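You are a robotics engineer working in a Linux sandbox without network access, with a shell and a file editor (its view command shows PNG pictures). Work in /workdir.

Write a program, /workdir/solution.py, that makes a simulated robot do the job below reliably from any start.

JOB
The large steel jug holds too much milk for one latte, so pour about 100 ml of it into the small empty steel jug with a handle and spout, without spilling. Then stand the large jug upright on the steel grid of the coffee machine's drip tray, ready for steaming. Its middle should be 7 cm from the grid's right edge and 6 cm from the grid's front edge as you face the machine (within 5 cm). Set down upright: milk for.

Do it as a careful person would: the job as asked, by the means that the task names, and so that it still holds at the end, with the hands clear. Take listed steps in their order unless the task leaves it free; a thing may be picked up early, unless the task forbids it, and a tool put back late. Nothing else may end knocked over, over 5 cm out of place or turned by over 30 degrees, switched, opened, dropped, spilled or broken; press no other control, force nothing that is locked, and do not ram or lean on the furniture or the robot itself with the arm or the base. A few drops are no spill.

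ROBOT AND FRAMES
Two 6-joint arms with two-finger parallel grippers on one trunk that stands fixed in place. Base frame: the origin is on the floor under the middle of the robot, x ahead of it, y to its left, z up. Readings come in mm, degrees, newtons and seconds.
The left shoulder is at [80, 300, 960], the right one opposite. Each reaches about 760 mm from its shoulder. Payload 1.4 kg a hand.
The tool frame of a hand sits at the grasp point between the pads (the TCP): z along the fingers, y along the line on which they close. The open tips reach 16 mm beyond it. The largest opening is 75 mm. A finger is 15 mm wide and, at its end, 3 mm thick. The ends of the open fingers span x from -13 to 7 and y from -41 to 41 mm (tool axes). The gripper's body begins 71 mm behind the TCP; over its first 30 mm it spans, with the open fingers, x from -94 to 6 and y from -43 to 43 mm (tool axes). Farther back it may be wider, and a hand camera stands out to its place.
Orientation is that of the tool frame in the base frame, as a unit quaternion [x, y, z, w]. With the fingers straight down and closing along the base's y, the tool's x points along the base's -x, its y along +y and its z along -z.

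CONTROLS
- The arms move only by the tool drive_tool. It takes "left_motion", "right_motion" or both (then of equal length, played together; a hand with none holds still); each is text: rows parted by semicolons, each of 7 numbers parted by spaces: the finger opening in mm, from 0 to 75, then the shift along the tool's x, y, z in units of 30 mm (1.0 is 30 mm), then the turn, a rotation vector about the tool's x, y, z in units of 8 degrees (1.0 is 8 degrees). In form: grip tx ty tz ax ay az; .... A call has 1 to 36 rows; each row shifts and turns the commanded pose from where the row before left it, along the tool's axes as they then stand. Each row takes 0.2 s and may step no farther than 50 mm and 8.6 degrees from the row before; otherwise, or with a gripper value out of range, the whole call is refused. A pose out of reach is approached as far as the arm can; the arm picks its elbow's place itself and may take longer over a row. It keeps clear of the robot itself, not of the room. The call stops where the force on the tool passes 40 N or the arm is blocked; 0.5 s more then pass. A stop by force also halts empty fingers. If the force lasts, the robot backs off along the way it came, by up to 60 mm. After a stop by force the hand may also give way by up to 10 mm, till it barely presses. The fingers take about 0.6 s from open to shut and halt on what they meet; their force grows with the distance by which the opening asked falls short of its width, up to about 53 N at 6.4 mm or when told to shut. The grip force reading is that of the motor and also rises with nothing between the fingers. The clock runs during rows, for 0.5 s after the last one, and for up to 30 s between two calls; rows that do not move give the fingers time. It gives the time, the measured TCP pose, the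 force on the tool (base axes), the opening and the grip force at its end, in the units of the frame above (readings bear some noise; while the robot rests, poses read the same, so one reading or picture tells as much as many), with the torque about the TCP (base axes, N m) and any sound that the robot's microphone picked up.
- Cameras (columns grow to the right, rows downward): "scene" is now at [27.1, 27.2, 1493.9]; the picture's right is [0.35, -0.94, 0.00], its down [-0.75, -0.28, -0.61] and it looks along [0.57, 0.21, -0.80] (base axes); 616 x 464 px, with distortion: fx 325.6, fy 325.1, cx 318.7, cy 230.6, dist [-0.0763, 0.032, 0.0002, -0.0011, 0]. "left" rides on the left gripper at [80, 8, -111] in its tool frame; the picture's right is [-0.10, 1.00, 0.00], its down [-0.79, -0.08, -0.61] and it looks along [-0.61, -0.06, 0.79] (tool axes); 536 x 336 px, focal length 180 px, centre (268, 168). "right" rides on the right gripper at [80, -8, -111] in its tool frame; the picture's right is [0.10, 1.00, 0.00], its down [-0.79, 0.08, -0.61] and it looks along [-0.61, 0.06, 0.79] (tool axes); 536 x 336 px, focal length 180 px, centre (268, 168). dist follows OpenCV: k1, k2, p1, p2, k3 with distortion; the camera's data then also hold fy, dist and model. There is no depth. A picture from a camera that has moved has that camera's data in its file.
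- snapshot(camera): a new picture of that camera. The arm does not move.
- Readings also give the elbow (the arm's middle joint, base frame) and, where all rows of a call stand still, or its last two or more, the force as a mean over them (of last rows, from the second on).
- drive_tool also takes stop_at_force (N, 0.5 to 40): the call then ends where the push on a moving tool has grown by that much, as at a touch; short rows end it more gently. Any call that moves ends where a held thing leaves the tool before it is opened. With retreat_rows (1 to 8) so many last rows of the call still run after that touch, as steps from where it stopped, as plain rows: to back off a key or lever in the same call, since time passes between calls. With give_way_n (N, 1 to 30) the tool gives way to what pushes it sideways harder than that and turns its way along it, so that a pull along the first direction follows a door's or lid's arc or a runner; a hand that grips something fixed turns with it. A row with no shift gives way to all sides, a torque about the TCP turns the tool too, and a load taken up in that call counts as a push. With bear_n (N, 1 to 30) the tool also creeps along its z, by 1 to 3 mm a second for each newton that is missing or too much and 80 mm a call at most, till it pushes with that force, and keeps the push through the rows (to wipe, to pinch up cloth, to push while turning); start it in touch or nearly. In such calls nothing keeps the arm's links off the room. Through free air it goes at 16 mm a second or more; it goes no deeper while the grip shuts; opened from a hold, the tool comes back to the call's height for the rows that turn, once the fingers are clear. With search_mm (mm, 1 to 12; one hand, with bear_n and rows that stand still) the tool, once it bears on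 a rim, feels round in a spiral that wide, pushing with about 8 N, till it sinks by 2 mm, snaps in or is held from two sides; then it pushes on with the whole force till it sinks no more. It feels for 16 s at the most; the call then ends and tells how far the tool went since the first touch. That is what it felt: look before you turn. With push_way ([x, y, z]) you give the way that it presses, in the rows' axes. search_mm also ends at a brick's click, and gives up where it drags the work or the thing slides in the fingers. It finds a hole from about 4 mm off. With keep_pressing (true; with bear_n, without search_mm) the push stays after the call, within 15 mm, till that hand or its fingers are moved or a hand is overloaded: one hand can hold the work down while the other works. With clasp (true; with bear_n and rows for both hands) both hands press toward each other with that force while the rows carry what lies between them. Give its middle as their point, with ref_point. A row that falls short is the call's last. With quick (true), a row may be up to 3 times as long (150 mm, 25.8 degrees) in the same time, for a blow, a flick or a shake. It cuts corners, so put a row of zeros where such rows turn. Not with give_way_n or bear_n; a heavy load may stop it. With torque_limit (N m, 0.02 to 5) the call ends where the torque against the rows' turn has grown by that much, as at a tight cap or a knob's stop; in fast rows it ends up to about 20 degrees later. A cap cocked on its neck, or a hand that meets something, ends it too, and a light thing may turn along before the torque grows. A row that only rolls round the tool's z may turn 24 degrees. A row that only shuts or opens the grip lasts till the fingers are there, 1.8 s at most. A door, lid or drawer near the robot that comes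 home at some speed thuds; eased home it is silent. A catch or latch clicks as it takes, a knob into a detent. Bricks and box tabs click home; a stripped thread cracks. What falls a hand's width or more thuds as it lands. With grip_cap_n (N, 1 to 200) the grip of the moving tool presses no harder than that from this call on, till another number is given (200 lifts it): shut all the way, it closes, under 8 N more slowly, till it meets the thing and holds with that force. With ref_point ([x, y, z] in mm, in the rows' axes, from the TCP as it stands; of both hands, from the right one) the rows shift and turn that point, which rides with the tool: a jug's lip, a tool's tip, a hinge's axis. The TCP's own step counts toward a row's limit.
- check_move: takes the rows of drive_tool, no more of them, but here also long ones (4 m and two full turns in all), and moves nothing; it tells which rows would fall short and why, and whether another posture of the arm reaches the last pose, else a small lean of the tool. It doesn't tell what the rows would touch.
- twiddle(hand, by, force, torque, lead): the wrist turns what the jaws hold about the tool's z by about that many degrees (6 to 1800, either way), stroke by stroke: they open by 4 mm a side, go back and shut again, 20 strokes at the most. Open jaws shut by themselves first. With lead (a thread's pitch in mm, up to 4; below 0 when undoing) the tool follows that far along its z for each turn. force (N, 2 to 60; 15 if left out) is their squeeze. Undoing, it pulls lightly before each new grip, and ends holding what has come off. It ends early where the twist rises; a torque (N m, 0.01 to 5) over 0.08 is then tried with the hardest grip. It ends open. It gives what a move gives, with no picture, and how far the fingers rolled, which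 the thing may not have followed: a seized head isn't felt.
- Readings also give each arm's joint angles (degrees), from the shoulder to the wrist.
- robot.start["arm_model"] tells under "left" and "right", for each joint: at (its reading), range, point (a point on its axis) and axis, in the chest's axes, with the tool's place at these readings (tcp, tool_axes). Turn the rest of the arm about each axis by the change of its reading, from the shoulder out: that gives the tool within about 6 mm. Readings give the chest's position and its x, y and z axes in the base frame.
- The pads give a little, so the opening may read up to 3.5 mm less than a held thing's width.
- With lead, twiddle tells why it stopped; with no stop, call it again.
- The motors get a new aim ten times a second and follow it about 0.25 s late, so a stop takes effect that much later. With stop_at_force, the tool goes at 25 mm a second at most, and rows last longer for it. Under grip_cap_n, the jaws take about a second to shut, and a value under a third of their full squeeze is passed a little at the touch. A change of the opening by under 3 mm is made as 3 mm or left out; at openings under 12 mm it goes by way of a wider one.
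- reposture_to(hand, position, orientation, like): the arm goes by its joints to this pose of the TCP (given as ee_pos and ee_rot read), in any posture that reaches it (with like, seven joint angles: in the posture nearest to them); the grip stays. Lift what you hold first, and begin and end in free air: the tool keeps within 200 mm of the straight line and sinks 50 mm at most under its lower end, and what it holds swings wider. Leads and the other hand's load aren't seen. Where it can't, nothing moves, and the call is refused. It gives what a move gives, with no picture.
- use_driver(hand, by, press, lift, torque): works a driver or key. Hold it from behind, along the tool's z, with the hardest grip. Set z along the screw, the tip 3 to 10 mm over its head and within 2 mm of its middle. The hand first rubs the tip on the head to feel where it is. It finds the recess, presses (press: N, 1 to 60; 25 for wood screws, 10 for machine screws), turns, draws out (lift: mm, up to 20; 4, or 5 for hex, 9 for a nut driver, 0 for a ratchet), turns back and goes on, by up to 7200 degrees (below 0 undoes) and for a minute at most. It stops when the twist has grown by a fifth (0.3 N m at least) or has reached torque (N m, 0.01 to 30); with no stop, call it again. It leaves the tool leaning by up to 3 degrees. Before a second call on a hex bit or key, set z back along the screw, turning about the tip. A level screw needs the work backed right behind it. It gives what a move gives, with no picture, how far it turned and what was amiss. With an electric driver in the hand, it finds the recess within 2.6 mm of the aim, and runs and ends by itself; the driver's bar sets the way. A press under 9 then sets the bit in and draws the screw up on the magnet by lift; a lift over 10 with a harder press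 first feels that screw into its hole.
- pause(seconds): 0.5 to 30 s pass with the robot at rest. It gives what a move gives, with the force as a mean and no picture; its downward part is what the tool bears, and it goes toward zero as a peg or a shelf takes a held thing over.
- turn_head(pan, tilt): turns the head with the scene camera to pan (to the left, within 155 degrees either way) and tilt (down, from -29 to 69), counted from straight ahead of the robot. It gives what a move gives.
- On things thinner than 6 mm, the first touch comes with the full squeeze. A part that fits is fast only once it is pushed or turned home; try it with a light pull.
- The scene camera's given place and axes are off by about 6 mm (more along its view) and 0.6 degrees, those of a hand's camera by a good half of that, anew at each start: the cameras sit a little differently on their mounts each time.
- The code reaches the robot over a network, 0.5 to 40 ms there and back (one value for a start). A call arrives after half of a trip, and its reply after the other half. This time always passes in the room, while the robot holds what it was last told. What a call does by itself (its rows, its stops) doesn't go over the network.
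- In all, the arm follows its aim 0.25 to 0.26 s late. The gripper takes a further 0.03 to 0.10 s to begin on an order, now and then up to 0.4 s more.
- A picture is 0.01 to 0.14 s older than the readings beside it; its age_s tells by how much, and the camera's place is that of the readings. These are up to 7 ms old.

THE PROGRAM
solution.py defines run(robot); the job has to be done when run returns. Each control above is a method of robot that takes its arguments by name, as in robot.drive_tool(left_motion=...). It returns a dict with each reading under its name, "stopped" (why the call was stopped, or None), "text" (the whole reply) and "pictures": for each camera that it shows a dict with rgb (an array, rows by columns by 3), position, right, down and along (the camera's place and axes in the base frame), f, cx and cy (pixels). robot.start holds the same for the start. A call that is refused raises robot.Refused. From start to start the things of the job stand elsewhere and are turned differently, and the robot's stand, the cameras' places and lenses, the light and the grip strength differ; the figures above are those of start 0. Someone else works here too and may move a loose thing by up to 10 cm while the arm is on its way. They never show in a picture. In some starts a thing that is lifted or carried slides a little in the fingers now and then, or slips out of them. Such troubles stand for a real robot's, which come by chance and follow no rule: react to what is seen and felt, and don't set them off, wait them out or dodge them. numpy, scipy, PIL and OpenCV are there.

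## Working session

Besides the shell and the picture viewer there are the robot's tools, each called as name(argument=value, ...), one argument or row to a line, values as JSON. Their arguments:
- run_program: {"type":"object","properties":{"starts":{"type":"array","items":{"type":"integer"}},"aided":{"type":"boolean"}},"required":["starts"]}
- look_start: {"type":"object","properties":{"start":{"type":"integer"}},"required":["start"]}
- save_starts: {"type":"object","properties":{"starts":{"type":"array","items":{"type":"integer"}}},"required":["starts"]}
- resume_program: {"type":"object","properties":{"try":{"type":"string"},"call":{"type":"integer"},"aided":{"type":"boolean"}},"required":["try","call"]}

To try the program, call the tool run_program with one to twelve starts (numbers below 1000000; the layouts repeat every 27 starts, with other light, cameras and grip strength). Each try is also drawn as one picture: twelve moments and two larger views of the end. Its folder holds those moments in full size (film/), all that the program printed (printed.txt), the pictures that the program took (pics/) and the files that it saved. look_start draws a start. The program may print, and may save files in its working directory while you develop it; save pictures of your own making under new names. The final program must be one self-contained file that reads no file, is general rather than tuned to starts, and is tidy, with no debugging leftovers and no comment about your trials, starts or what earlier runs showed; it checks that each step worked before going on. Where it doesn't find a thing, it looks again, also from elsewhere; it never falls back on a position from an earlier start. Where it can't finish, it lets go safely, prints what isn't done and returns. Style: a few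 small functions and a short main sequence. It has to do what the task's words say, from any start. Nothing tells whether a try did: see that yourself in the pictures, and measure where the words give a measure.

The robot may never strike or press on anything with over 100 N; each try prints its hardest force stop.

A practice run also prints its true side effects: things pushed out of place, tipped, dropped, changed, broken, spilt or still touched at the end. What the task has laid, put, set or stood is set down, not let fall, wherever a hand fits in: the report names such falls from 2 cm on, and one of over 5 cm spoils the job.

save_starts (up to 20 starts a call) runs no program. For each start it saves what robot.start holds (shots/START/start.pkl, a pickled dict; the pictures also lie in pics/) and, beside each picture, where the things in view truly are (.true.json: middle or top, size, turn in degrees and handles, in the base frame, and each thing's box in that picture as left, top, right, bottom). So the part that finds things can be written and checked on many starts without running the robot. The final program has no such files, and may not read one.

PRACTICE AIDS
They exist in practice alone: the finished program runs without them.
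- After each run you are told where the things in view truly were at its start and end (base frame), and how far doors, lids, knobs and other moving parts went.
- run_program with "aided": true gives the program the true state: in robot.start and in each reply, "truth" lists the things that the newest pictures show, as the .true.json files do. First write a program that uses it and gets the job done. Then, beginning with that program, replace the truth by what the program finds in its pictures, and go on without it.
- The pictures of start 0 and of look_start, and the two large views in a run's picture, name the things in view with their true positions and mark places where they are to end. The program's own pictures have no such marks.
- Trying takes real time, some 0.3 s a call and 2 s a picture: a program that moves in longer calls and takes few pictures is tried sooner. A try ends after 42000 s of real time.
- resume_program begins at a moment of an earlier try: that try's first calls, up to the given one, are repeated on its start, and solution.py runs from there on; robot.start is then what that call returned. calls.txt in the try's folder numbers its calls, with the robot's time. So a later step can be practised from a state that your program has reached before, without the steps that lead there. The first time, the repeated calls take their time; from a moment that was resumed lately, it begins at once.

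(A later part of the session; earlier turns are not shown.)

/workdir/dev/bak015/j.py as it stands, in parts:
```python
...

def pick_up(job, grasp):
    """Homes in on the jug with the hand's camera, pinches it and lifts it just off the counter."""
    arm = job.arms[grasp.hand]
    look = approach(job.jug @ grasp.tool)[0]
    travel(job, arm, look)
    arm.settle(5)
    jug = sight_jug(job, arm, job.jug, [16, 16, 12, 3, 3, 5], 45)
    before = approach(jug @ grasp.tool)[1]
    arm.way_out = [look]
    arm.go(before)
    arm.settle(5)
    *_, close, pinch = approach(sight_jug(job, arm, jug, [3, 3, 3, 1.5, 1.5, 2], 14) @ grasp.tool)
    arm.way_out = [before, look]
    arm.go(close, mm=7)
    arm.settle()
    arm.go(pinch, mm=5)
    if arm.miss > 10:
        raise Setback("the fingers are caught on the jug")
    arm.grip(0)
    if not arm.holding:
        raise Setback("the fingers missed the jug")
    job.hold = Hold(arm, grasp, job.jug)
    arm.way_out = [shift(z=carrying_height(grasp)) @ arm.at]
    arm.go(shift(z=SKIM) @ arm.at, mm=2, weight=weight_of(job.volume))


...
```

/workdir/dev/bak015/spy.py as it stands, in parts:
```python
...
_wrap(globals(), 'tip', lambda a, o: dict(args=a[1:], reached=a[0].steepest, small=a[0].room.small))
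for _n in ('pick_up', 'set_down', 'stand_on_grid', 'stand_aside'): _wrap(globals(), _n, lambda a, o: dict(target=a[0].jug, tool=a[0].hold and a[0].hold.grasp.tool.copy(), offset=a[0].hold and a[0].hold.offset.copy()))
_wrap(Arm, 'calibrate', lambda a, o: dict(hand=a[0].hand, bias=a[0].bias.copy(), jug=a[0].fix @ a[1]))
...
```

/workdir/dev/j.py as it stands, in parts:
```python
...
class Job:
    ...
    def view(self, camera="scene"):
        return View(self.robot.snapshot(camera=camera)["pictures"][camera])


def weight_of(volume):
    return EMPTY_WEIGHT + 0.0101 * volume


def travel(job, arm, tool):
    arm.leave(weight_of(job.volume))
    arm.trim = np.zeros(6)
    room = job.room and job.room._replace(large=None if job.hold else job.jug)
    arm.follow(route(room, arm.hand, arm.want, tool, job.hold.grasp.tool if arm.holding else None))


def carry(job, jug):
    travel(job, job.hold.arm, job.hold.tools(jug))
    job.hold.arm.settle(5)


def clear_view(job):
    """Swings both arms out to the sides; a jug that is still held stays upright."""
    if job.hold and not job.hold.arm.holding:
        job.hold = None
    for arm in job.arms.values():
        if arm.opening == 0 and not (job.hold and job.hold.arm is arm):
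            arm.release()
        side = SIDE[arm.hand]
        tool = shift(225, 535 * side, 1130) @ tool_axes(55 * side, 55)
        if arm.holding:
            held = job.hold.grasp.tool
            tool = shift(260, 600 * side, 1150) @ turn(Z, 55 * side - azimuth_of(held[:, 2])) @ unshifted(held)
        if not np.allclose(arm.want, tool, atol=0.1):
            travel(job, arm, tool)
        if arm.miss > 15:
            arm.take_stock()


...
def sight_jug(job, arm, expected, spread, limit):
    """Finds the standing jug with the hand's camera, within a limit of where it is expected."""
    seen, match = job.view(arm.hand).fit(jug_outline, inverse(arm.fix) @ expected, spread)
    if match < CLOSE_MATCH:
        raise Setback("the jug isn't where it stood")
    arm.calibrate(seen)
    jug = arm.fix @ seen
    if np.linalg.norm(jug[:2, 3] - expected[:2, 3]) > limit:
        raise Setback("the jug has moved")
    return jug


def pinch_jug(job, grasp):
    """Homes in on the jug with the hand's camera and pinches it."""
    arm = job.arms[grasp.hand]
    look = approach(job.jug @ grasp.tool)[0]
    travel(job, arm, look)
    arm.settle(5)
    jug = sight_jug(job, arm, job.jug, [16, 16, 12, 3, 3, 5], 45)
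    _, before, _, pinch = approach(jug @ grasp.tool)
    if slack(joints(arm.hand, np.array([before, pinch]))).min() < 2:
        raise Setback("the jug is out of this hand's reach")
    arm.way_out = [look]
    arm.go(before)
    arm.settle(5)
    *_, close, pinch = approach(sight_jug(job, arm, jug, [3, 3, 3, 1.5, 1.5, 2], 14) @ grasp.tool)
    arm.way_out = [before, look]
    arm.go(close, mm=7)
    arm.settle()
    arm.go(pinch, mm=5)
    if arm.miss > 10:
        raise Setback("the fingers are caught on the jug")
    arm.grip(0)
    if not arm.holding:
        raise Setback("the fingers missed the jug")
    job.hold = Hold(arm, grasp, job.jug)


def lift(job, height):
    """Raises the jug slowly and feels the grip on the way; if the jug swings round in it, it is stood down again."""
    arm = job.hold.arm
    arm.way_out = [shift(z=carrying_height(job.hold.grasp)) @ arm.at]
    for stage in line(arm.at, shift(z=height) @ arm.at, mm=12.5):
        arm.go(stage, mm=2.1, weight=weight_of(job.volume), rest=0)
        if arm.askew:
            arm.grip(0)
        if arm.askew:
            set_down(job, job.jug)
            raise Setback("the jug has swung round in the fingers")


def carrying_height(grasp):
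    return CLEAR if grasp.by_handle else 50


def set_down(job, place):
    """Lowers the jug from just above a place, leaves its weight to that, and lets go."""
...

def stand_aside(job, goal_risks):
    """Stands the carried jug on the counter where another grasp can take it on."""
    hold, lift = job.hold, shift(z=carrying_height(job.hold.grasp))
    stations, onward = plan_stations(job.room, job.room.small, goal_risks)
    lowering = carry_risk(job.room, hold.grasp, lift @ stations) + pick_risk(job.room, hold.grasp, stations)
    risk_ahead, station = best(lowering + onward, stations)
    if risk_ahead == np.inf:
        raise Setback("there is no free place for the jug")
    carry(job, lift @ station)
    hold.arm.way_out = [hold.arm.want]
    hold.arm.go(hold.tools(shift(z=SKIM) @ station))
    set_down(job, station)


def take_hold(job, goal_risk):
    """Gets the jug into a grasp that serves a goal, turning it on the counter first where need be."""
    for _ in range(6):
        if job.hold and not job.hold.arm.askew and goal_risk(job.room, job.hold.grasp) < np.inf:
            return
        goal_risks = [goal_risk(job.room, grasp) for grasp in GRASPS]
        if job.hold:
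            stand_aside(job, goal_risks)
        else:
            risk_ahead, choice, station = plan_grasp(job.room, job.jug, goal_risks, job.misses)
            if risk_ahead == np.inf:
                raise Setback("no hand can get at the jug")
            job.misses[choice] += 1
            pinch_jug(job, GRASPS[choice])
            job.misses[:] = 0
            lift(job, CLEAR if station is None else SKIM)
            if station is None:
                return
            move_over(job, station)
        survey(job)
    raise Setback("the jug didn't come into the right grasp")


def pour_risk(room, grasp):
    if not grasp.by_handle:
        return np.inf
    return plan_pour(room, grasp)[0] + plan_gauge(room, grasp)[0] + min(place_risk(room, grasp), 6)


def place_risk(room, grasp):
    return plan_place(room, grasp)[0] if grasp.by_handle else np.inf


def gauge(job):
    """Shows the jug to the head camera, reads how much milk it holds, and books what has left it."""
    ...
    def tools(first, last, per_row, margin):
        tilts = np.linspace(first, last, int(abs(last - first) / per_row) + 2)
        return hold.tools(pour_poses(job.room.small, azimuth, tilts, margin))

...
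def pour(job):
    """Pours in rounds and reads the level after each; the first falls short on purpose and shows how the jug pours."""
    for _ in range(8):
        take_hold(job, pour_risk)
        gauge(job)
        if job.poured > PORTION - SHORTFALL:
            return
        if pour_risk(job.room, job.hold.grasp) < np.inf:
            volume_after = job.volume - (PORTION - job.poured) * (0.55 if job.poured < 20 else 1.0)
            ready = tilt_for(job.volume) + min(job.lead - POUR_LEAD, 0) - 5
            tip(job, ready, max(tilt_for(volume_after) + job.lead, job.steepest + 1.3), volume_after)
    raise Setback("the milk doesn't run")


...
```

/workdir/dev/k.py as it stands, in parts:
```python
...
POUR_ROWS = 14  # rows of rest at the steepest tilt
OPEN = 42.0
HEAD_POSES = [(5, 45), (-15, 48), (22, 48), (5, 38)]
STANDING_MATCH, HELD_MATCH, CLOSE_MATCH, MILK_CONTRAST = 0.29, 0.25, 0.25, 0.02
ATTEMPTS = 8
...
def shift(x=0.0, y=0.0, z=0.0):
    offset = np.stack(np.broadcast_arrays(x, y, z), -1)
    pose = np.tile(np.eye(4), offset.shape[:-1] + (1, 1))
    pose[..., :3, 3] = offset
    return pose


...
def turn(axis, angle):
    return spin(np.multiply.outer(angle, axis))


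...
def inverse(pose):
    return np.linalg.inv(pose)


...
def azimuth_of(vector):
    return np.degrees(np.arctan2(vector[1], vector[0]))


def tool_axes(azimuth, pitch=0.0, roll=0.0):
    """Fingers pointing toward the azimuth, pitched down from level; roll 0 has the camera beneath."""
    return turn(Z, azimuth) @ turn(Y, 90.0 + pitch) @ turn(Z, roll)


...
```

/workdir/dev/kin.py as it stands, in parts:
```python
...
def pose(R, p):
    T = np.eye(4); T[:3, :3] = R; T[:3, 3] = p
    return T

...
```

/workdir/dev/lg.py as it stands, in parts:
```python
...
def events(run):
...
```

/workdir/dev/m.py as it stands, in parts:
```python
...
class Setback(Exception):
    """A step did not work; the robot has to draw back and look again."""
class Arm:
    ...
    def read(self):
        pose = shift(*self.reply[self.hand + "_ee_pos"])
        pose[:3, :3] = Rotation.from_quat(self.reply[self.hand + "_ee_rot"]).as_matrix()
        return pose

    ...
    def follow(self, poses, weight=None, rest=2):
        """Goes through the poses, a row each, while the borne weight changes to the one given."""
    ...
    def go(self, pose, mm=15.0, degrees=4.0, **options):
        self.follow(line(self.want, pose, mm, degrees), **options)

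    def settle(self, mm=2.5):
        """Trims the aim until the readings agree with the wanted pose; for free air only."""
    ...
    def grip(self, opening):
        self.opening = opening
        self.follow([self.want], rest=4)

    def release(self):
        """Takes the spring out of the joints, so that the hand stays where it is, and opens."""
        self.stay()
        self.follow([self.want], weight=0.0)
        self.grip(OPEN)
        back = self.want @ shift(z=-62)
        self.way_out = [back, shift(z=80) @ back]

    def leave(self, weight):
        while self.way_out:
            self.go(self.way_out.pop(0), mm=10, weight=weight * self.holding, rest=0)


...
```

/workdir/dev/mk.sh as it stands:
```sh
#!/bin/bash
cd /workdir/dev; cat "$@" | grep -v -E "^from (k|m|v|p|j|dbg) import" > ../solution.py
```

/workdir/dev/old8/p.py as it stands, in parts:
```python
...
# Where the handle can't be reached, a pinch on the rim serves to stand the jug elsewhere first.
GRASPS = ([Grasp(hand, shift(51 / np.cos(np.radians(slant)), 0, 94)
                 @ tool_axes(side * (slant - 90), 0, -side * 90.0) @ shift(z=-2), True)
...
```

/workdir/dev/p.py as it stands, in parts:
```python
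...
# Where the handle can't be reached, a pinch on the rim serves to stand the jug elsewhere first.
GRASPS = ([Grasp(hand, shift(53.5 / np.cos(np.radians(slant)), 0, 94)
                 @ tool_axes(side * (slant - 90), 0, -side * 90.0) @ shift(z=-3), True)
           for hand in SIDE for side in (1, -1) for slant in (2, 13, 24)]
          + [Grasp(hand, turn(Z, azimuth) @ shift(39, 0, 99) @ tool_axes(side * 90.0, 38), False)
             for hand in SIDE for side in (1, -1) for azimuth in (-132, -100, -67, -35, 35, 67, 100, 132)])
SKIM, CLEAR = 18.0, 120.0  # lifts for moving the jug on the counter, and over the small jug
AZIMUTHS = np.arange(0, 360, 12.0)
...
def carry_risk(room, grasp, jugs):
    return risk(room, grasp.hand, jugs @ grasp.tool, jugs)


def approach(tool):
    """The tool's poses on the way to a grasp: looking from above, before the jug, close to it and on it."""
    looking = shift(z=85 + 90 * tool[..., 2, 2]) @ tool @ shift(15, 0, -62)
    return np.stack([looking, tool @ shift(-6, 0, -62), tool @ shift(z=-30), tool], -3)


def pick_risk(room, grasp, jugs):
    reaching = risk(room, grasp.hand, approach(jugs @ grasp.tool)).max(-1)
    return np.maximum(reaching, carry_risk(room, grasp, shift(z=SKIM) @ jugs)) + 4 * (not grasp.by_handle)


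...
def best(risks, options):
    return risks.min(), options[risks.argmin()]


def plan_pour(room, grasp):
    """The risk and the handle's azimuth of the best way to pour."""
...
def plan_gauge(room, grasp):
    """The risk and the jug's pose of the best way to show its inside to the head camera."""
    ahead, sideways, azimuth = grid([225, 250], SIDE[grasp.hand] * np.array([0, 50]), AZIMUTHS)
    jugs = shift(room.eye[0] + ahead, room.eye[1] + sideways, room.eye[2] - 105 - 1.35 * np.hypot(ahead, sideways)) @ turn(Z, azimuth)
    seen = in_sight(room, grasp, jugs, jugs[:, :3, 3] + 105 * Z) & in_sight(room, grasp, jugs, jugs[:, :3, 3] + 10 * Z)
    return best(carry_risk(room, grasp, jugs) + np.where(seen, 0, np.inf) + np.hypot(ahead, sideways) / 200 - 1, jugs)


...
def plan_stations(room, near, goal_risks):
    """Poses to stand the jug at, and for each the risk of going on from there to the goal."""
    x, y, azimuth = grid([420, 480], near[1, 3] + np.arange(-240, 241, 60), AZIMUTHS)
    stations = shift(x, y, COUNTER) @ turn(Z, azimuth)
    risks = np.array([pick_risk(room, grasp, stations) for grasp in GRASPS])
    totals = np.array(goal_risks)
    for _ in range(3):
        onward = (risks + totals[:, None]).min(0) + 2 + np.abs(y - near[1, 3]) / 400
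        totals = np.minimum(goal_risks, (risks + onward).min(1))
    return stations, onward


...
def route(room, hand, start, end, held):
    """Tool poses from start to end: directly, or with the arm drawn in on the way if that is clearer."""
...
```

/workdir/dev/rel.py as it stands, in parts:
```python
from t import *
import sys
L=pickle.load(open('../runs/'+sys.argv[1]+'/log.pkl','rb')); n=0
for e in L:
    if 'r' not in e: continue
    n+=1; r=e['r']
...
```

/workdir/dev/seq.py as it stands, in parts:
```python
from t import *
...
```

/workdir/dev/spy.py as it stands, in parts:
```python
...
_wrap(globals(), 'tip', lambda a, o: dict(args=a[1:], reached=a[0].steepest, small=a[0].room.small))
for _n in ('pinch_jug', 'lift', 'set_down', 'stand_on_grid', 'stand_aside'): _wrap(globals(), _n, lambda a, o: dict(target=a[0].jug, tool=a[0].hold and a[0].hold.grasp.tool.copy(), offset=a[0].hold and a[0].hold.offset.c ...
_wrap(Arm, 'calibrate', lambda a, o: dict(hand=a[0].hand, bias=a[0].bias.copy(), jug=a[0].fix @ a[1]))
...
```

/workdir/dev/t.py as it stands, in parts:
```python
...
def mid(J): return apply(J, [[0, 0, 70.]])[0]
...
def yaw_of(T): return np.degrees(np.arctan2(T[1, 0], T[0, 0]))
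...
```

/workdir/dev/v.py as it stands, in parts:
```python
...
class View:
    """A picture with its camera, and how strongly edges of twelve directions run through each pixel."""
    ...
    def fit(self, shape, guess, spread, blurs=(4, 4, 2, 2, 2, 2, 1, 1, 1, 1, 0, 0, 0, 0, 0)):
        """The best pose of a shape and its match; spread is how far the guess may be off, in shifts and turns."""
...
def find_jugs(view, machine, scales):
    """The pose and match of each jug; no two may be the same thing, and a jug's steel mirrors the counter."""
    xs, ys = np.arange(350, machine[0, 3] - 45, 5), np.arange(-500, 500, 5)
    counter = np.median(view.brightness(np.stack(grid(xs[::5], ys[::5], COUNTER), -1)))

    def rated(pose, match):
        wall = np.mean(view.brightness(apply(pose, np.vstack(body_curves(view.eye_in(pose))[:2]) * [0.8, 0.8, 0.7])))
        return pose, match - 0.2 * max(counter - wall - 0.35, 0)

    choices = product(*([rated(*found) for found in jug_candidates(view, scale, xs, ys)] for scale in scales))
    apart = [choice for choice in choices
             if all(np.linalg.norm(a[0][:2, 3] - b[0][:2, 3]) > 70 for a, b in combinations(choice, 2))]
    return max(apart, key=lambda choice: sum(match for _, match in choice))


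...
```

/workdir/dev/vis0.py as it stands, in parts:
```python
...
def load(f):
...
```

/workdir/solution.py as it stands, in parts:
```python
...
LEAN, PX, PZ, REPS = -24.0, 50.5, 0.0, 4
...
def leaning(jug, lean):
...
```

run_program(
  starts=[6],
  aided=true,
)

```text
start 6: the program ran to its end; ended at 266 s after 120 calls; force stops 0; side effects: spilled 4 ml or g; something was spilt; picture: runs/045_start6/film.png
truly, at the start (base frame, mm): milk jug middle [564.0, -62.0, 955.0], turned 109.0 degrees; small milk jug middle [598.0, 289.0, 945.0], turned -179.0 degrees; brewing spot top [792.0, 122.0, 961.0], turned -90.0 degrees; top coffee cabinet drawer middle [555.0, 100.0, 771.0], slid to 0.0 (shut 0.0, open 475.0)
truly, at the end (base frame, mm): milk jug middle [563.0, -56.0, 955.0], turned 107.0 degrees; small milk jug middle [598.0, 289.0, 945.0], turned -179.0 degrees; brewing spot top [792.0, 122.0, 961.0], turned -90.0 degrees
truly, parts that move: top coffee cabinet drawer slides from 0 (shut) to 475 (open) mm: 0 at the start, 0 to 0 on the way, 0 at the end; steam wand turns from 0 (shut) to 45 (open) degrees: -0 at the start, -0 to -0 on the way, -0 at the end; two-cup button slides from 0 (shut) to 2 (open) mm: -0 at the start, -0 to -0 on the way, -0 at the end; one-cup button slides from 0 (shut) to 2 (open) mm: -0 at the start, -0 to -0 on the way, -0 at the end; program button slides from 0 (shut) to 2 (open) mm: -0 at the start, -0 to -0 on the way, -0 at the end; steam dial turns from 0 (shut) to 60 (open) degrees: 0 at the start, 0 to 0 on the way, 0 at the end; dose dial turns from 0 (shut) to 60 (open) degrees: 60 at the start, 60 to 60 on the way, 60 at the end; grind button slides from 0 (shut) to 2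 (open) mm: -0 at the start, -0 to -0 on the way, -0 at the end
 2.6 564 -62 956 109 1 | 2.6 569 -75 1010 109 16 | 15.5 565 -63 990 109 10 | 2.6 570 -83 1016 105 16 |
 2.6 568 -53 956 112 1 | 2.6 571 -66 1000 113 11 | 15.2 565 -55 982 112 15 | 3.0 574 -74 1003 111 12 |
 2.6 565 -59 956 104 1 | 2.6 565 -73 1006 104 15 | 15.5 562 -59 985 104 14 | 2.6 565 -83 1009 100 15 |
 2.6 563 -52 956 112 1 | 2.6 565 -64 1004 112 13 | 15.5 559 -50 985 113 16 | 2.6 565 -74 1011 106 13 |
```

```bash
cd /workdir/dev; sed 's/@P@/-12.0, 50.5, 0.0, 4/' x_lo.py > x_tmp.py; ./mk.sh k.py v.py p.py m.py j.py spy.py x_tmp.py
```

```text
(no output)
```

run_program(
  starts=[6],
  aided=true,
)

```text
start 6: the program ran to its end; ended at 151 s after 66 calls; force stops 0; side effects: none; picture: runs/046_start6/film.png
truly, at the start (base frame, mm): milk jug middle [564.0, -62.0, 955.0], turned 109.0 degrees; small milk jug middle [598.0, 289.0, 945.0], turned -179.0 degrees; brewing spot top [792.0, 122.0, 961.0], turned -90.0 degrees; top coffee cabinet drawer middle [555.0, 100.0, 771.0], slid to 0.0 (shut 0.0, open 475.0)
truly, at the end (base frame, mm): milk jug middle [595.0, -96.0, 955.0], turned 130.0 degrees; small milk jug middle [598.0, 289.0, 945.0], turned -179.0 degrees; brewing spot top [792.0, 122.0, 961.0], turned -90.0 degrees
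truly, parts that move: top coffee cabinet drawer slides from 0 (shut) to 475 (open) mm: 0 at the start, 0 to 0 on the way, 0 at the end; steam wand turns from 0 (shut) to 45 (open) degrees: -0 at the start, -0 to -0 on the way, -0 at the end; two-cup button slides from 0 (shut) to 2 (open) mm: -0 at the start, -0 to -0 on the way, -0 at the end; one-cup button slides from 0 (shut) to 2 (open) mm: -0 at the start, -0 to -0 on the way, -0 at the end; program button slides from 0 (shut) to 2 (open) mm: -0 at the start, -0 to -0 on the way, -0 at the end; steam dial turns from 0 (shut) to 60 (open) degrees: 0 at the start, 0 to 0 on the way, 0 at the end; dose dial turns from 0 (shut) to 60 (open) degrees: 60 at the start, 60 to 60 on the way, 60 at the end; grind button slides from 0 (shut) to 2 (open) mm: -0 at the start, -0 to -0 on the way, -0 at the end
 2.6 564 -60 955 107 1 | 2.6 567 -67 1005 107 9 | 15.5 560 -51 986 102 23 | 2.6 554 -80 1014 84 10 |
the jug is out of this hand's reach

something holds the left arm back

something holds the left arm back
```

```bash
cd /workdir/dev; python3 - <<'E'
def sub(f,a,b):
    s=open(f).read(); assert s.count(a)==1,(f,a,s.count(a)); open(f,'w').write(s.replace(a,b))
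def cut(f,a,b,new):
    s=open(f).read(); i=s.index(a); j=s.index(b,i); open(f,'w').write(s[:i]+new+s[j:])
sub('k.py','OPEN = 42.0\n','OPEN = 42.0\nLEAN = 24.0  # how far the jug leans back while it is carried\n')
sub('p.py','shift(53.5 / np.cos(np.radians(slant)), 0, 94)','shift(51 / np.cos(np.radians(slant)), 0, 94)')
sub('p.py',' @ shift(z=-3), True)',', True)')
sub('p.py','(-132, -100, -67, -35, 35, 67, 100, 132)','(-132, -104, -76, -48, 48, 76, 104, 132)')
sub('p.py','near[1, 3] + np.arange(-240, 241, 60), AZIMUTHS)','np.clip(near[1, 3], -120, 120) + np.arange(-240, 241, 60), AZIMUTHS)')
sub('p.py','''def approach(tool):''','''def leaning(tool):
    """The level hand rolled back: the jug's wall then rests on the lower finger, and a loose grip lets it swing little."""
    return shift(*tool[:3, 3]) @ tool_axes(azimuth_of(tool[:, 2]), 0, np.sign(tool[2, 1]) * (90 + LEAN))


def approach(tool):''')
cut('j.py','def travel(','def clear_view(','''def travel(job, arm, tool):
    """Takes the hand through free air to a pose; a jug held by its handle goes and arrives leaning back."""
    arm.leave(weight_of(job.volume))
    arm.trim = np.zeros(6)
    if arm.holding and job.hold.grasp.by_handle:
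        arm.go(leaning(arm.want), degrees=3, rest=0)
        tool = leaning(tool)
    room = job.room and job.room._replace(large=None if job.hold else job.jug)
    arm.follow(route(room, arm.hand, arm.want, tool, job.hold.grasp.tool if arm.holding else None))


def carry(job, jug):
    arm, tool = job.hold.arm, job.hold.tools(jug)
    travel(job, arm, tool)
    if arm.askew:
        raise Setback("the jug has swung round in the fingers")
    arm.go(tool, degrees=3)
    arm.settle(5)


''')
sub('j.py','a jug that is still held stays upright','a jug that is still held goes along')
sub('j.py','''def pinch_jug(job, grasp):
    """Homes in on the jug with the hand's camera and pinches it."""''','''def pick_up(job, grasp):
    """Homes in on the jug with the hand's camera, pinches it and lifts it just off the counter."""''')
cut('j.py','''

def lift(job, height):''','''

def carrying_height''','''    low = shift(z=SKIM) @ arm.at
    carried = leaning(low) if grasp.by_handle else low
    arm.way_out = [carried, shift(z=carrying_height(grasp) - SKIM) @ carried]
    arm.go(low, mm=2, weight=weight_of(job.volume))
''')
sub('j.py','''            pinch_jug(job, GRASPS[choice])
            job.misses[:] = 0
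            lift(job, CLEAR if station is None else SKIM)
''','''            pick_up(job, GRASPS[choice])
            job.misses[:] = 0
''')
cut('j.py','def stand_aside(','def take_hold(','''def let_loose(job, place):
    """Lowers a jug that hangs askew onto its edge, and eases it upright with open fingers."""
    arm, tool = job.hold.arm, job.hold.tools(place)
    arm.go(leaning(shift(z=30) @ tool), mm=1, weight=0.0)
    job.jug, job.hold = place, None
    arm.grip(OPEN)
    arm.go(tool, mm=2.5, degrees=2)
    arm.release()


def stand_aside(job, goal_risks):
    """Stands the carried jug on the counter where another grasp can take it on."""
    hold, arm, height = job.hold, job.hold.arm, carrying_height(job.hold.grasp)
    stations, onward = plan_stations(job.room, job.room.small, goal_risks)
    lowering = carry_risk(job.room, hold.grasp, shift(z=height) @ stations) + pick_risk(job.room, hold.grasp, stations)
    risk_ahead, station = best(lowering + onward, stations)
    if risk_ahead == np.inf:
        raise Setback("there is no free place for the jug")
    travel(job, arm, hold.tools(shift(z=height) @ station))
    arm.way_out = [arm.want]
    arm.go(shift(z=45 - height) @ arm.want, mm=8)
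    if arm.askew:
        let_loose(job, station)
    else:
        arm.go(hold.tools(shift(z=SKIM) @ station), degrees=3)
        set_down(job, station)


''')
sub('j.py','''    return plan_pour(room, grasp)[0] + plan_gauge(room, grasp)[0] + min(place_risk(room, grasp), 6)''',
'''    slanting = 25 * grasp.tool[0, 2] ** 2
    return plan_pour(room, grasp)[0] + plan_gauge(room, grasp)[0] + min(place_risk(room, grasp), 6) + slanting''')
sub('j.py','''        take_hold(job, pour_risk)
        gauge(job)
''','''        if not (job.hold and job.tipped) or job.hold.arm.askew:
            take_hold(job, pour_risk)
        gauge(job)
''')
sub('spy.py',"('pinch_jug', 'lift', 'set_down'","('pick_up', 'set_down'")
E
sed -i 's/pinch_jug/pick_up/g' lg.py sl.py rel.py seq.py; ./mk.sh k.py v.py p.py m.py j.py spy.py; python3 -c "import ast;ast.parse(open('../solution.py').read())"
cat > hf.py <<'E'
"""hand camera first-look robustness"""
from lg import *
from multiprocessing import Pool
def cases():
    for run in sorted(glob.glob('../runs/03[67]*')+glob.glob('../runs/04[1]*')):
        for e,f,m,tr in events(run):
            if e['call']=='<fit' and list(e['spread'][:2])==[16,16]: yield f,e['guess'],e['pose'],e['match']
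def one(c):
    f,g,p,m=c; v=View(load(f)); rng=np.random.default_rng(1)
    ref=max([(p,m)]+[v.fit(jug_outline,shift(z=z)@g,[16,16,12,3,3,5]) for z in (-20,20)],key=lambda a:a[1])
    ok=np.zeros(3); up=shift(*ref[0][:3,3])@turn(Z,yaw_of(ref[0]))
    for k in range(6):
        q=shift(*(rng.normal(size=3)*[14,14,17]))@up@turn(Z,rng.normal()*3)
        A=[v.fit(jug_outline,shift(z=z)@q,[16,16,12,3,3,5]) for z in (0,-20,20)]; B=v.fit(jug_outline,q,[18,18,20,3,3,5])
        ok+=[np.linalg.norm(mid(r[0])-mid(ref[0]))<6 for r in (A[0],B,max(A,key=lambda a:a[1]))]
    return f[8:],round(m,2),round(ref[1],2),ok
if __name__=='__main__':
    R=Pool(2).map(one,list(cases()))
    for r in R:
        if r[3].min()<6 or r[2]>r[1]+.03: print(*r)
    print(len(R)*6,sum(r[3] for r in R), sorted(r[2] for r in R)[:4])
E
export OMP_NUM_THREADS=1 OPENBLAS_NUM_THREADS=1; timeout 570 python3 hf.py
```

```text
037_start10/pics/039_left.png 0.29 0.44 [6. 6. 6.]
037_start3/pics/037_left.png 0.38 0.38 [4. 4. 6.]
037_start5/pics/010_left.png 0.37 0.37 [5. 3. 6.]
108 [105. 103. 108.] [np.float32(0.37), np.float32(0.38), np.float32(0.4), np.float32(0.41)]
```

```bash
cd /workdir/dev; python3 - <<'E'
def sub(f,a,b):
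    s=open(f).read(); assert s.count(a)==1,(f,a,s.count(a)); open(f,'w').write(s.replace(a,b))
sub('j.py','''    seen, match = job.view(arm.hand).fit(jug_outline, inverse(arm.fix) @ expected, spread)
''','''    view, guesses = job.view(arm.hand), shift(z=np.array([0, -1.7, 1.7]) * spread[2]) @ inverse(arm.fix) @ expected
    seen, match = max((view.fit(jug_outline, guess, spread) for guess in guesses), key=lambda found: found[1])
''')
sub('v.py','np.arange(350, machine[0, 3] - 45, 5)','np.arange(350, machine[0, 3] - 55, 5)')
sub('v.py','return pose, match - 0.2 * max(counter - wall - 0.35, 0)','return pose, match * (pose[0, 3] < xs[-1]) - 0.2 * max(counter - wall - 0.35, 0)')
E
./mk.sh k.py v.py p.py m.py j.py spy.py
```

```text
(no output)
```

resume_program(
  try="037_start8",
  call=23,
  aided=true,
)

```text
start 8: the program ran to its end; ended at 357 s after 116 calls; force stops 0; side effects: none; picture: runs/047_start8/film.png
truly, at the start (base frame, mm): milk jug middle [494.0, -53.0, 955.0], turned -124.0 degrees; small milk jug middle [545.0, 187.0, 945.0], turned 112.0 degrees; brewing spot top [792.0, 72.0, 961.0], turned -90.0 degrees; top coffee cabinet drawer middle [555.0, 50.0, 771.0], slid to 0.0 (shut 0.0, open 475.0); tumbler middle [735.0, 360.0, 946.0], turned -90.0 degrees
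truly, at the end (base frame, mm): milk jug middle [780.0, 87.0, 1016.0], turned 103.0 degrees; small milk jug middle [545.0, 187.0, 945.0], turned 112.0 degrees
truly, parts that move: top coffee cabinet drawer slides from 0 (shut) to 475 (open) mm: 0 at the start, 0 to 0 on the way, 0 at the end; steam wand turns from 0 (shut) to 45 (open) degrees: -0 at the start, -0 to -0 on the way, -0 at the end; two-cup button slides from 0 (shut) to 2 (open) mm: -0 at the start, -0 to -0 on the way, -0 at the end; one-cup button slides from 0 (shut) to 2 (open) mm: -0 at the start, -0 to -0 on the way, -0 at the end; program button slides from 0 (shut) to 2 (open) mm: -0 at the start, -0 to -0 on the way, -0 at the end; dose dial turns from 0 (shut) to 60 (open) degrees: 60 at the start, 60 to 60 on the way, 60 at the end; grind button slides from 0 (shut) to 2 (open) mm: -0 at the start, -0 to -0 on the way, -0 at the end; power button slides from 0 (shut) to 2 (open) mm: -0 at the start, -0 to -0 on the way, -0 at the end
Poured so far: 52 ml
Poured so far: 93 ml
Done: about 93 ml are poured, and the large jug stands on the grid.
no peek
```

resume_program(
  try="037_start10",
  call=23,
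  aided=true,
)

```text
start 10: the program ran to its end; ended at 262 s after 76 calls; force stops 0; side effects: none; picture: runs/048_start10/film.png
truly, at the start (base frame, mm): milk jug middle [484.0, 56.0, 955.0], turned 165.0 degrees; small milk jug middle [429.0, 294.0, 945.0], turned -79.0 degrees; brewing spot top [792.0, 122.0, 961.0], turned -90.0 degrees; top coffee cabinet drawer middle [555.0, 100.0, 771.0], slid to 0.0 (shut 0.0, open 475.0)
truly, at the end (base frame, mm): milk jug middle [789.0, 143.0, 1016.0], turned 109.0 degrees; small milk jug middle [429.0, 294.0, 945.0], turned -79.0 degrees; brewing spot top [792.0, 122.0, 961.0], turned -90.0 degrees; grind button middle [746.0, 224.0, 1168.0], slid to -0.0 (shut 0.0, open 2.0); power button middle [752.0, 224.0, 1192.0], slid to -0.0 (shut 0.0, open 2.0); dose dial middle [743.0, 181.0, 1176.0], turned to 60.0 degrees (shut 0.0, open 60.0); program button middle [749.0, 136.0, 1180.0], slid to -0.0 (shut 0.0, open 2.0); tumbler middle [735.0, 410.0, 946.0], turned -90.0 degrees; drip tray middle [774.0, 181.0, 935.0], turned -90.0 degrees; dosing cup middle [807.0, 251.0, 1001.0], turned -90.0 degrees; one-cup button middle [749.0, 105.0, 1180.0], slid to -0.0 (shut 0.0, open 2.0); drip grid middle [790.0, 181.0, 959.0], turned -90.0 degrees; two-cup button middle [749.0, 74.0, 1180.0], slid to -0.0 (shut 0.0, open 2.0); steam wand middle [757.0, 53.0, 1097.0], turned to -0.0 degrees (shut 0.0, open 45.0); top coffee cabinet drawer middle [555.0, 100.0, 771.0], slid to 0.0 (shut 0.0, open 475.0); espresso machine middle [871.0, 181.0, 1080.0], turned -90.0 degrees
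truly, parts that move: top coffee cabinet drawer slides from 0 (shut) to 475 (open) mm: 0 at the start, 0 to 0 on the way, 0 at the end; steam wand turns from 0 (shut) to 45 (open) degrees: -0 at the start, -0 to -0 on the way, -0 at the end; two-cup button slides from 0 (shut) to 2 (open) mm: -0 at the start, -0 to -0 on the way, -0 at the end; one-cup button slides from 0 (shut) to 2 (open) mm: -0 at the start, -0 to -0 on the way, -0 at the end; program button slides from 0 (shut) to 2 (open) mm: -0 at the start, -0 to -0 on the way, -0 at the end; steam dial turns from 0 (shut) to 60 (open) degrees: 0 at the start, 0 to 0 on the way, 0 at the end; second coffee cabinet drawer slides from 0 (shut) to 475 (open) mm: 0 at the start, 0 to 0 on the way, 0 at the end; dose dial turns from 0 (shut) to 60 (open) degrees: 60 at the start, 60 to 60 on the way, 60 at the end
Poured so far: 37 ml
Poured so far: 91 ml
Done: about 91 ml are poured, and the large jug stands on the grid.
PEEK 0.32 90 0.149
```

```bash
cd /workdir/dev; ls; wc -l k.py v.py p.py m.py j.py spy.py; cat mk.sh; cat k.py
```

```text
ab.py
an1.py
an10.py
an2.py
an3.py
an4.py
an5.py
an6.py
an7.py
an8.py
an9.py
bak015
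base.py
cov.py
dbg.py
dr.py
e1.py
e2.py
e3.py
e4.py
e5.py
fit0.pkl
fit0.py
fit1.pkl
fit1.py
fr.py
fr2.py
g2.py
gz.py
hf.py
hid.py
hid2.py
hid3.py
hp.py
ih.py
j.py
k.py
kal.py
kin.py
lg.py
m.py
man.py
man2.py
mc.py
mk.sh
mkx.py
mont.py
mot.py
old13
old8
ov.py
p.py
pl.py
pr.py
rel.py
rf.py
seq.py
sl.py
sol015.py
sp.py
spy.py
t.py
v.py
vis0.py
x_dr.py
x_fin.py
x_gr.py
x_ln.py
x_lo.py
x_slip.py
x_tmp.py
  141 k.py
  238 v.py
  190 p.py
  169 m.py
  325 j.py
   60 spy.py
 1123 total
#!/bin/bash
cd /workdir/dev; cat "$@" | grep -v -E "^from (k|m|v|p|j|dbg) import" > ../solution.py
from collections import namedtuple
from itertools import combinations, product

import cv2
import numpy as np
from scipy.ndimage import gaussian_filter, map_coordinates
from scipy.spatial.transform import Rotation

# Lengths are in mm, angles in degrees, poses are 4 x 4 matrices in the base frame.
X, Y, Z = np.eye(3)
SIDE = {"left": 1, "right": -1}
JOINT_LOW = np.array([-148, -88, 25, -88, 2, -118.0])
JOINT_HIGH = np.array([173, 118, 175, 88, 175, 118.0])
JOINT_SPRING = np.array([80, 80, 80, 10, 10, 10.0])  # N m per radian
JOINT_LAG = np.array([0.3, 0.5, 0.45, 0.4, 0.35, 0.3])  # how far friction holds a joint back
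JOINT_DOUBT = np.array([0.4, 0.5, 0.5, 3.0, 1.5, 3.5])  # how far a joint's reading may be off
UPPER_ARM, FOREARM, FOREARM_BEND = 264.0, np.hypot(245, 60), np.degrees(np.arctan2(60, 245))
LONGEST_SPAN = 513.0  # from the shoulder to the wrist
COUNTER = 900.0

PORTION, SHORTFALL = 100.0, 10.0  # ml
GOAL = np.array([60.0, 70.0])  # from the grid's front edge and from its right edge
EMPTY_WEIGHT, USUAL_FILL = 1.7, 270.0  # N, ml
POUR_LEAD = 5.2  # a running stream needs this much more tilt than brings the milk to the lip
POUR_ROWS = 14  # rows of rest at the steepest tilt
OPEN = 42.0
LEAN = 24.0  # how far the jug leans back while it is carried
HEAD_POSES = [(5, 45), (-15, 48), (22, 48), (5, 38)]
STANDING_MATCH, HELD_MATCH, CLOSE_MATCH, MILK_CONTRAST = 0.29, 0.25, 0.25, 0.02
ATTEMPTS = 8


# ---------------------------------------------------------------- geometry

def shift(x=0.0, y=0.0, z=0.0):
    offset = np.stack(np.broadcast_arrays(x, y, z), -1)
    pose = np.tile(np.eye(4), offset.shape[:-1] + (1, 1))
    pose[..., :3, 3] = offset
    return pose


def spin(vector):
    """The pose that turns by a rotation vector, or a stack of them."""
    vector = np.radians(np.asarray(vector, float))
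    pose = np.tile(np.eye(4), vector.shape[:-1] + (1, 1))
    pose[..., :3, :3] = Rotation.from_rotvec(vector.reshape(-1, 3)).as_matrix().reshape(vector.shape + (3,))
    return pose


def turn(axis, angle):
    return spin(np.multiply.outer(angle, axis))


def apply(pose, points):
    return np.asarray(points) @ pose[..., :3, :3].swapaxes(-1, -2) + pose[..., None, :3, 3]


def inverse(pose):
    return np.linalg.inv(pose)


def unshifted(pose):
    return shift(*-pose[:3, 3]) @ pose


def azimuth_of(vector):
    return np.degrees(np.arctan2(vector[1], vector[0]))


def tool_axes(azimuth, pitch=0.0, roll=0.0):
    """Fingers pointing toward the azimuth, pitched down from level; roll 0 has the camera beneath."""
    return turn(Z, azimuth) @ turn(Y, 90.0 + pitch) @ turn(Z, roll)


def step(start, end):
    """Shift and rotation vector from one pose to another, in the axes of the first."""
    change = inverse(start) @ end
    return change[:3, 3], np.degrees(Rotation.from_matrix(change[:3, :3]).as_rotvec())


def line(start, end, mm=20.0, degrees=5.0):
    """Poses along the straight way, without the first."""
    offset, angle = step(start, end)
    count = int(max(np.linalg.norm(offset) / mm, np.linalg.norm(angle) / degrees)) + 1
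    share = np.arange(1, count + 1)[:, None] / count
    return start @ shift(*(share * offset).T) @ spin(share * angle)


# ---------------------------------------------------------------- arm model

def joints(hand, pose):
    """Joint angles for tool poses; where a pose is beyond reach, the tool falls short but keeps its direction."""
    side = SIDE[hand]
    wrist = pose[..., :3, 3] - 166.4 * pose[..., :3, 2] - 44.0 * pose[..., :3, 0] - [60, 300 * side, 960]
    azimuth = np.degrees(np.arctan2(wrist[..., 1], wrist[..., 0]))
    axes = turn(Z, -azimuth) @ pose
    yaw = np.degrees(np.arcsin(np.clip(axes[..., 1, 2], -1, 1)))
    pitch = np.arctan2(-axes[..., 2, 2], axes[..., 0, 2])
    sin, cos = np.sin(pitch), np.cos(pitch)
    roll = np.degrees(np.arctan2(sin * axes[..., 0, 1] + cos * axes[..., 2, 1],
                                 -sin * axes[..., 0, 0] - cos * axes[..., 2, 0]))
    out, up = np.hypot(wrist[..., 0], wrist[..., 1]) - 20 - 74 * cos, wrist[..., 2] + 74 * sin
    span = np.minimum(np.hypot(out, up), LONGEST_SPAN)
    inner = np.clip((span ** 2 + UPPER_ARM ** 2 - FOREARM ** 2) / (2 * span * UPPER_ARM), -1, 1)
    outer = np.clip((span ** 2 - UPPER_ARM ** 2 - FOREARM ** 2) / (2 * UPPER_ARM * FOREARM), -1, 1)
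    shoulder = np.degrees(np.arctan2(out, up) - np.arccos(inner))
    elbow = np.degrees(np.arccos(outer)) + FOREARM_BEND
    return np.stack([-side * azimuth, shoulder, elbow, np.degrees(pitch) + 90 - shoulder - elbow,
                     90 + side * yaw, -side * roll], -1)


def chain(hand, angles):
    """Tool pose, and each joint's place and axis, for joint angles."""
    side = SIDE[hand]
    links = [((60, 300 * side, 960), -side * Z, 0), ((20, 0, 0), Y, 0), ((0, 0, UPPER_ARM), Y, 90),
             ((245, 0, 60), Y, 0), ((74, 0, 0), side * Z, 90), ((0, 0, 0), -side * X, 0)]
    pose, places, axes = np.eye(4), [], []
    for index, (offset, axis, zero) in enumerate(links):
        pose = pose @ shift(*offset) @ turn(axis, angles[..., index] - zero)
        places.append(pose[..., :3, 3])
        axes.append(pose[..., :3, :3] @ axis)
    return pose @ turn(Y, 90.0) @ shift(44, 0, 166.4), np.stack(places, -2), np.stack(axes, -2)


def joint_path(hand, poses):
    """Tool poses through some others by the shortest way of the joints, without the first."""
    angles = joints(hand, np.array(poses))
    legs = [np.linspace(a, b, int(np.abs(b - a).max() / 3.5) + 2)[1:] for a, b in zip(angles, angles[1:])]
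    return chain(hand, np.vstack(legs))[0]


def sag(hand, angles, weight, centre):
    """How far the soft joints give under a weight (N) whose centre is given in the tool frame."""
    tool, places, axes = chain(hand, angles)
    torque = (np.cross(apply(tool, [centre]) - places, -Z) * axes).sum(-1) / 1000
    return np.degrees(np.asarray(weight)[..., None] * torque / JOINT_SPRING)


def slack(angles):
    """Degrees left to the nearest joint limit."""
    return np.minimum(angles - JOINT_LOW, JOINT_HIGH - angles).min(-1)
```

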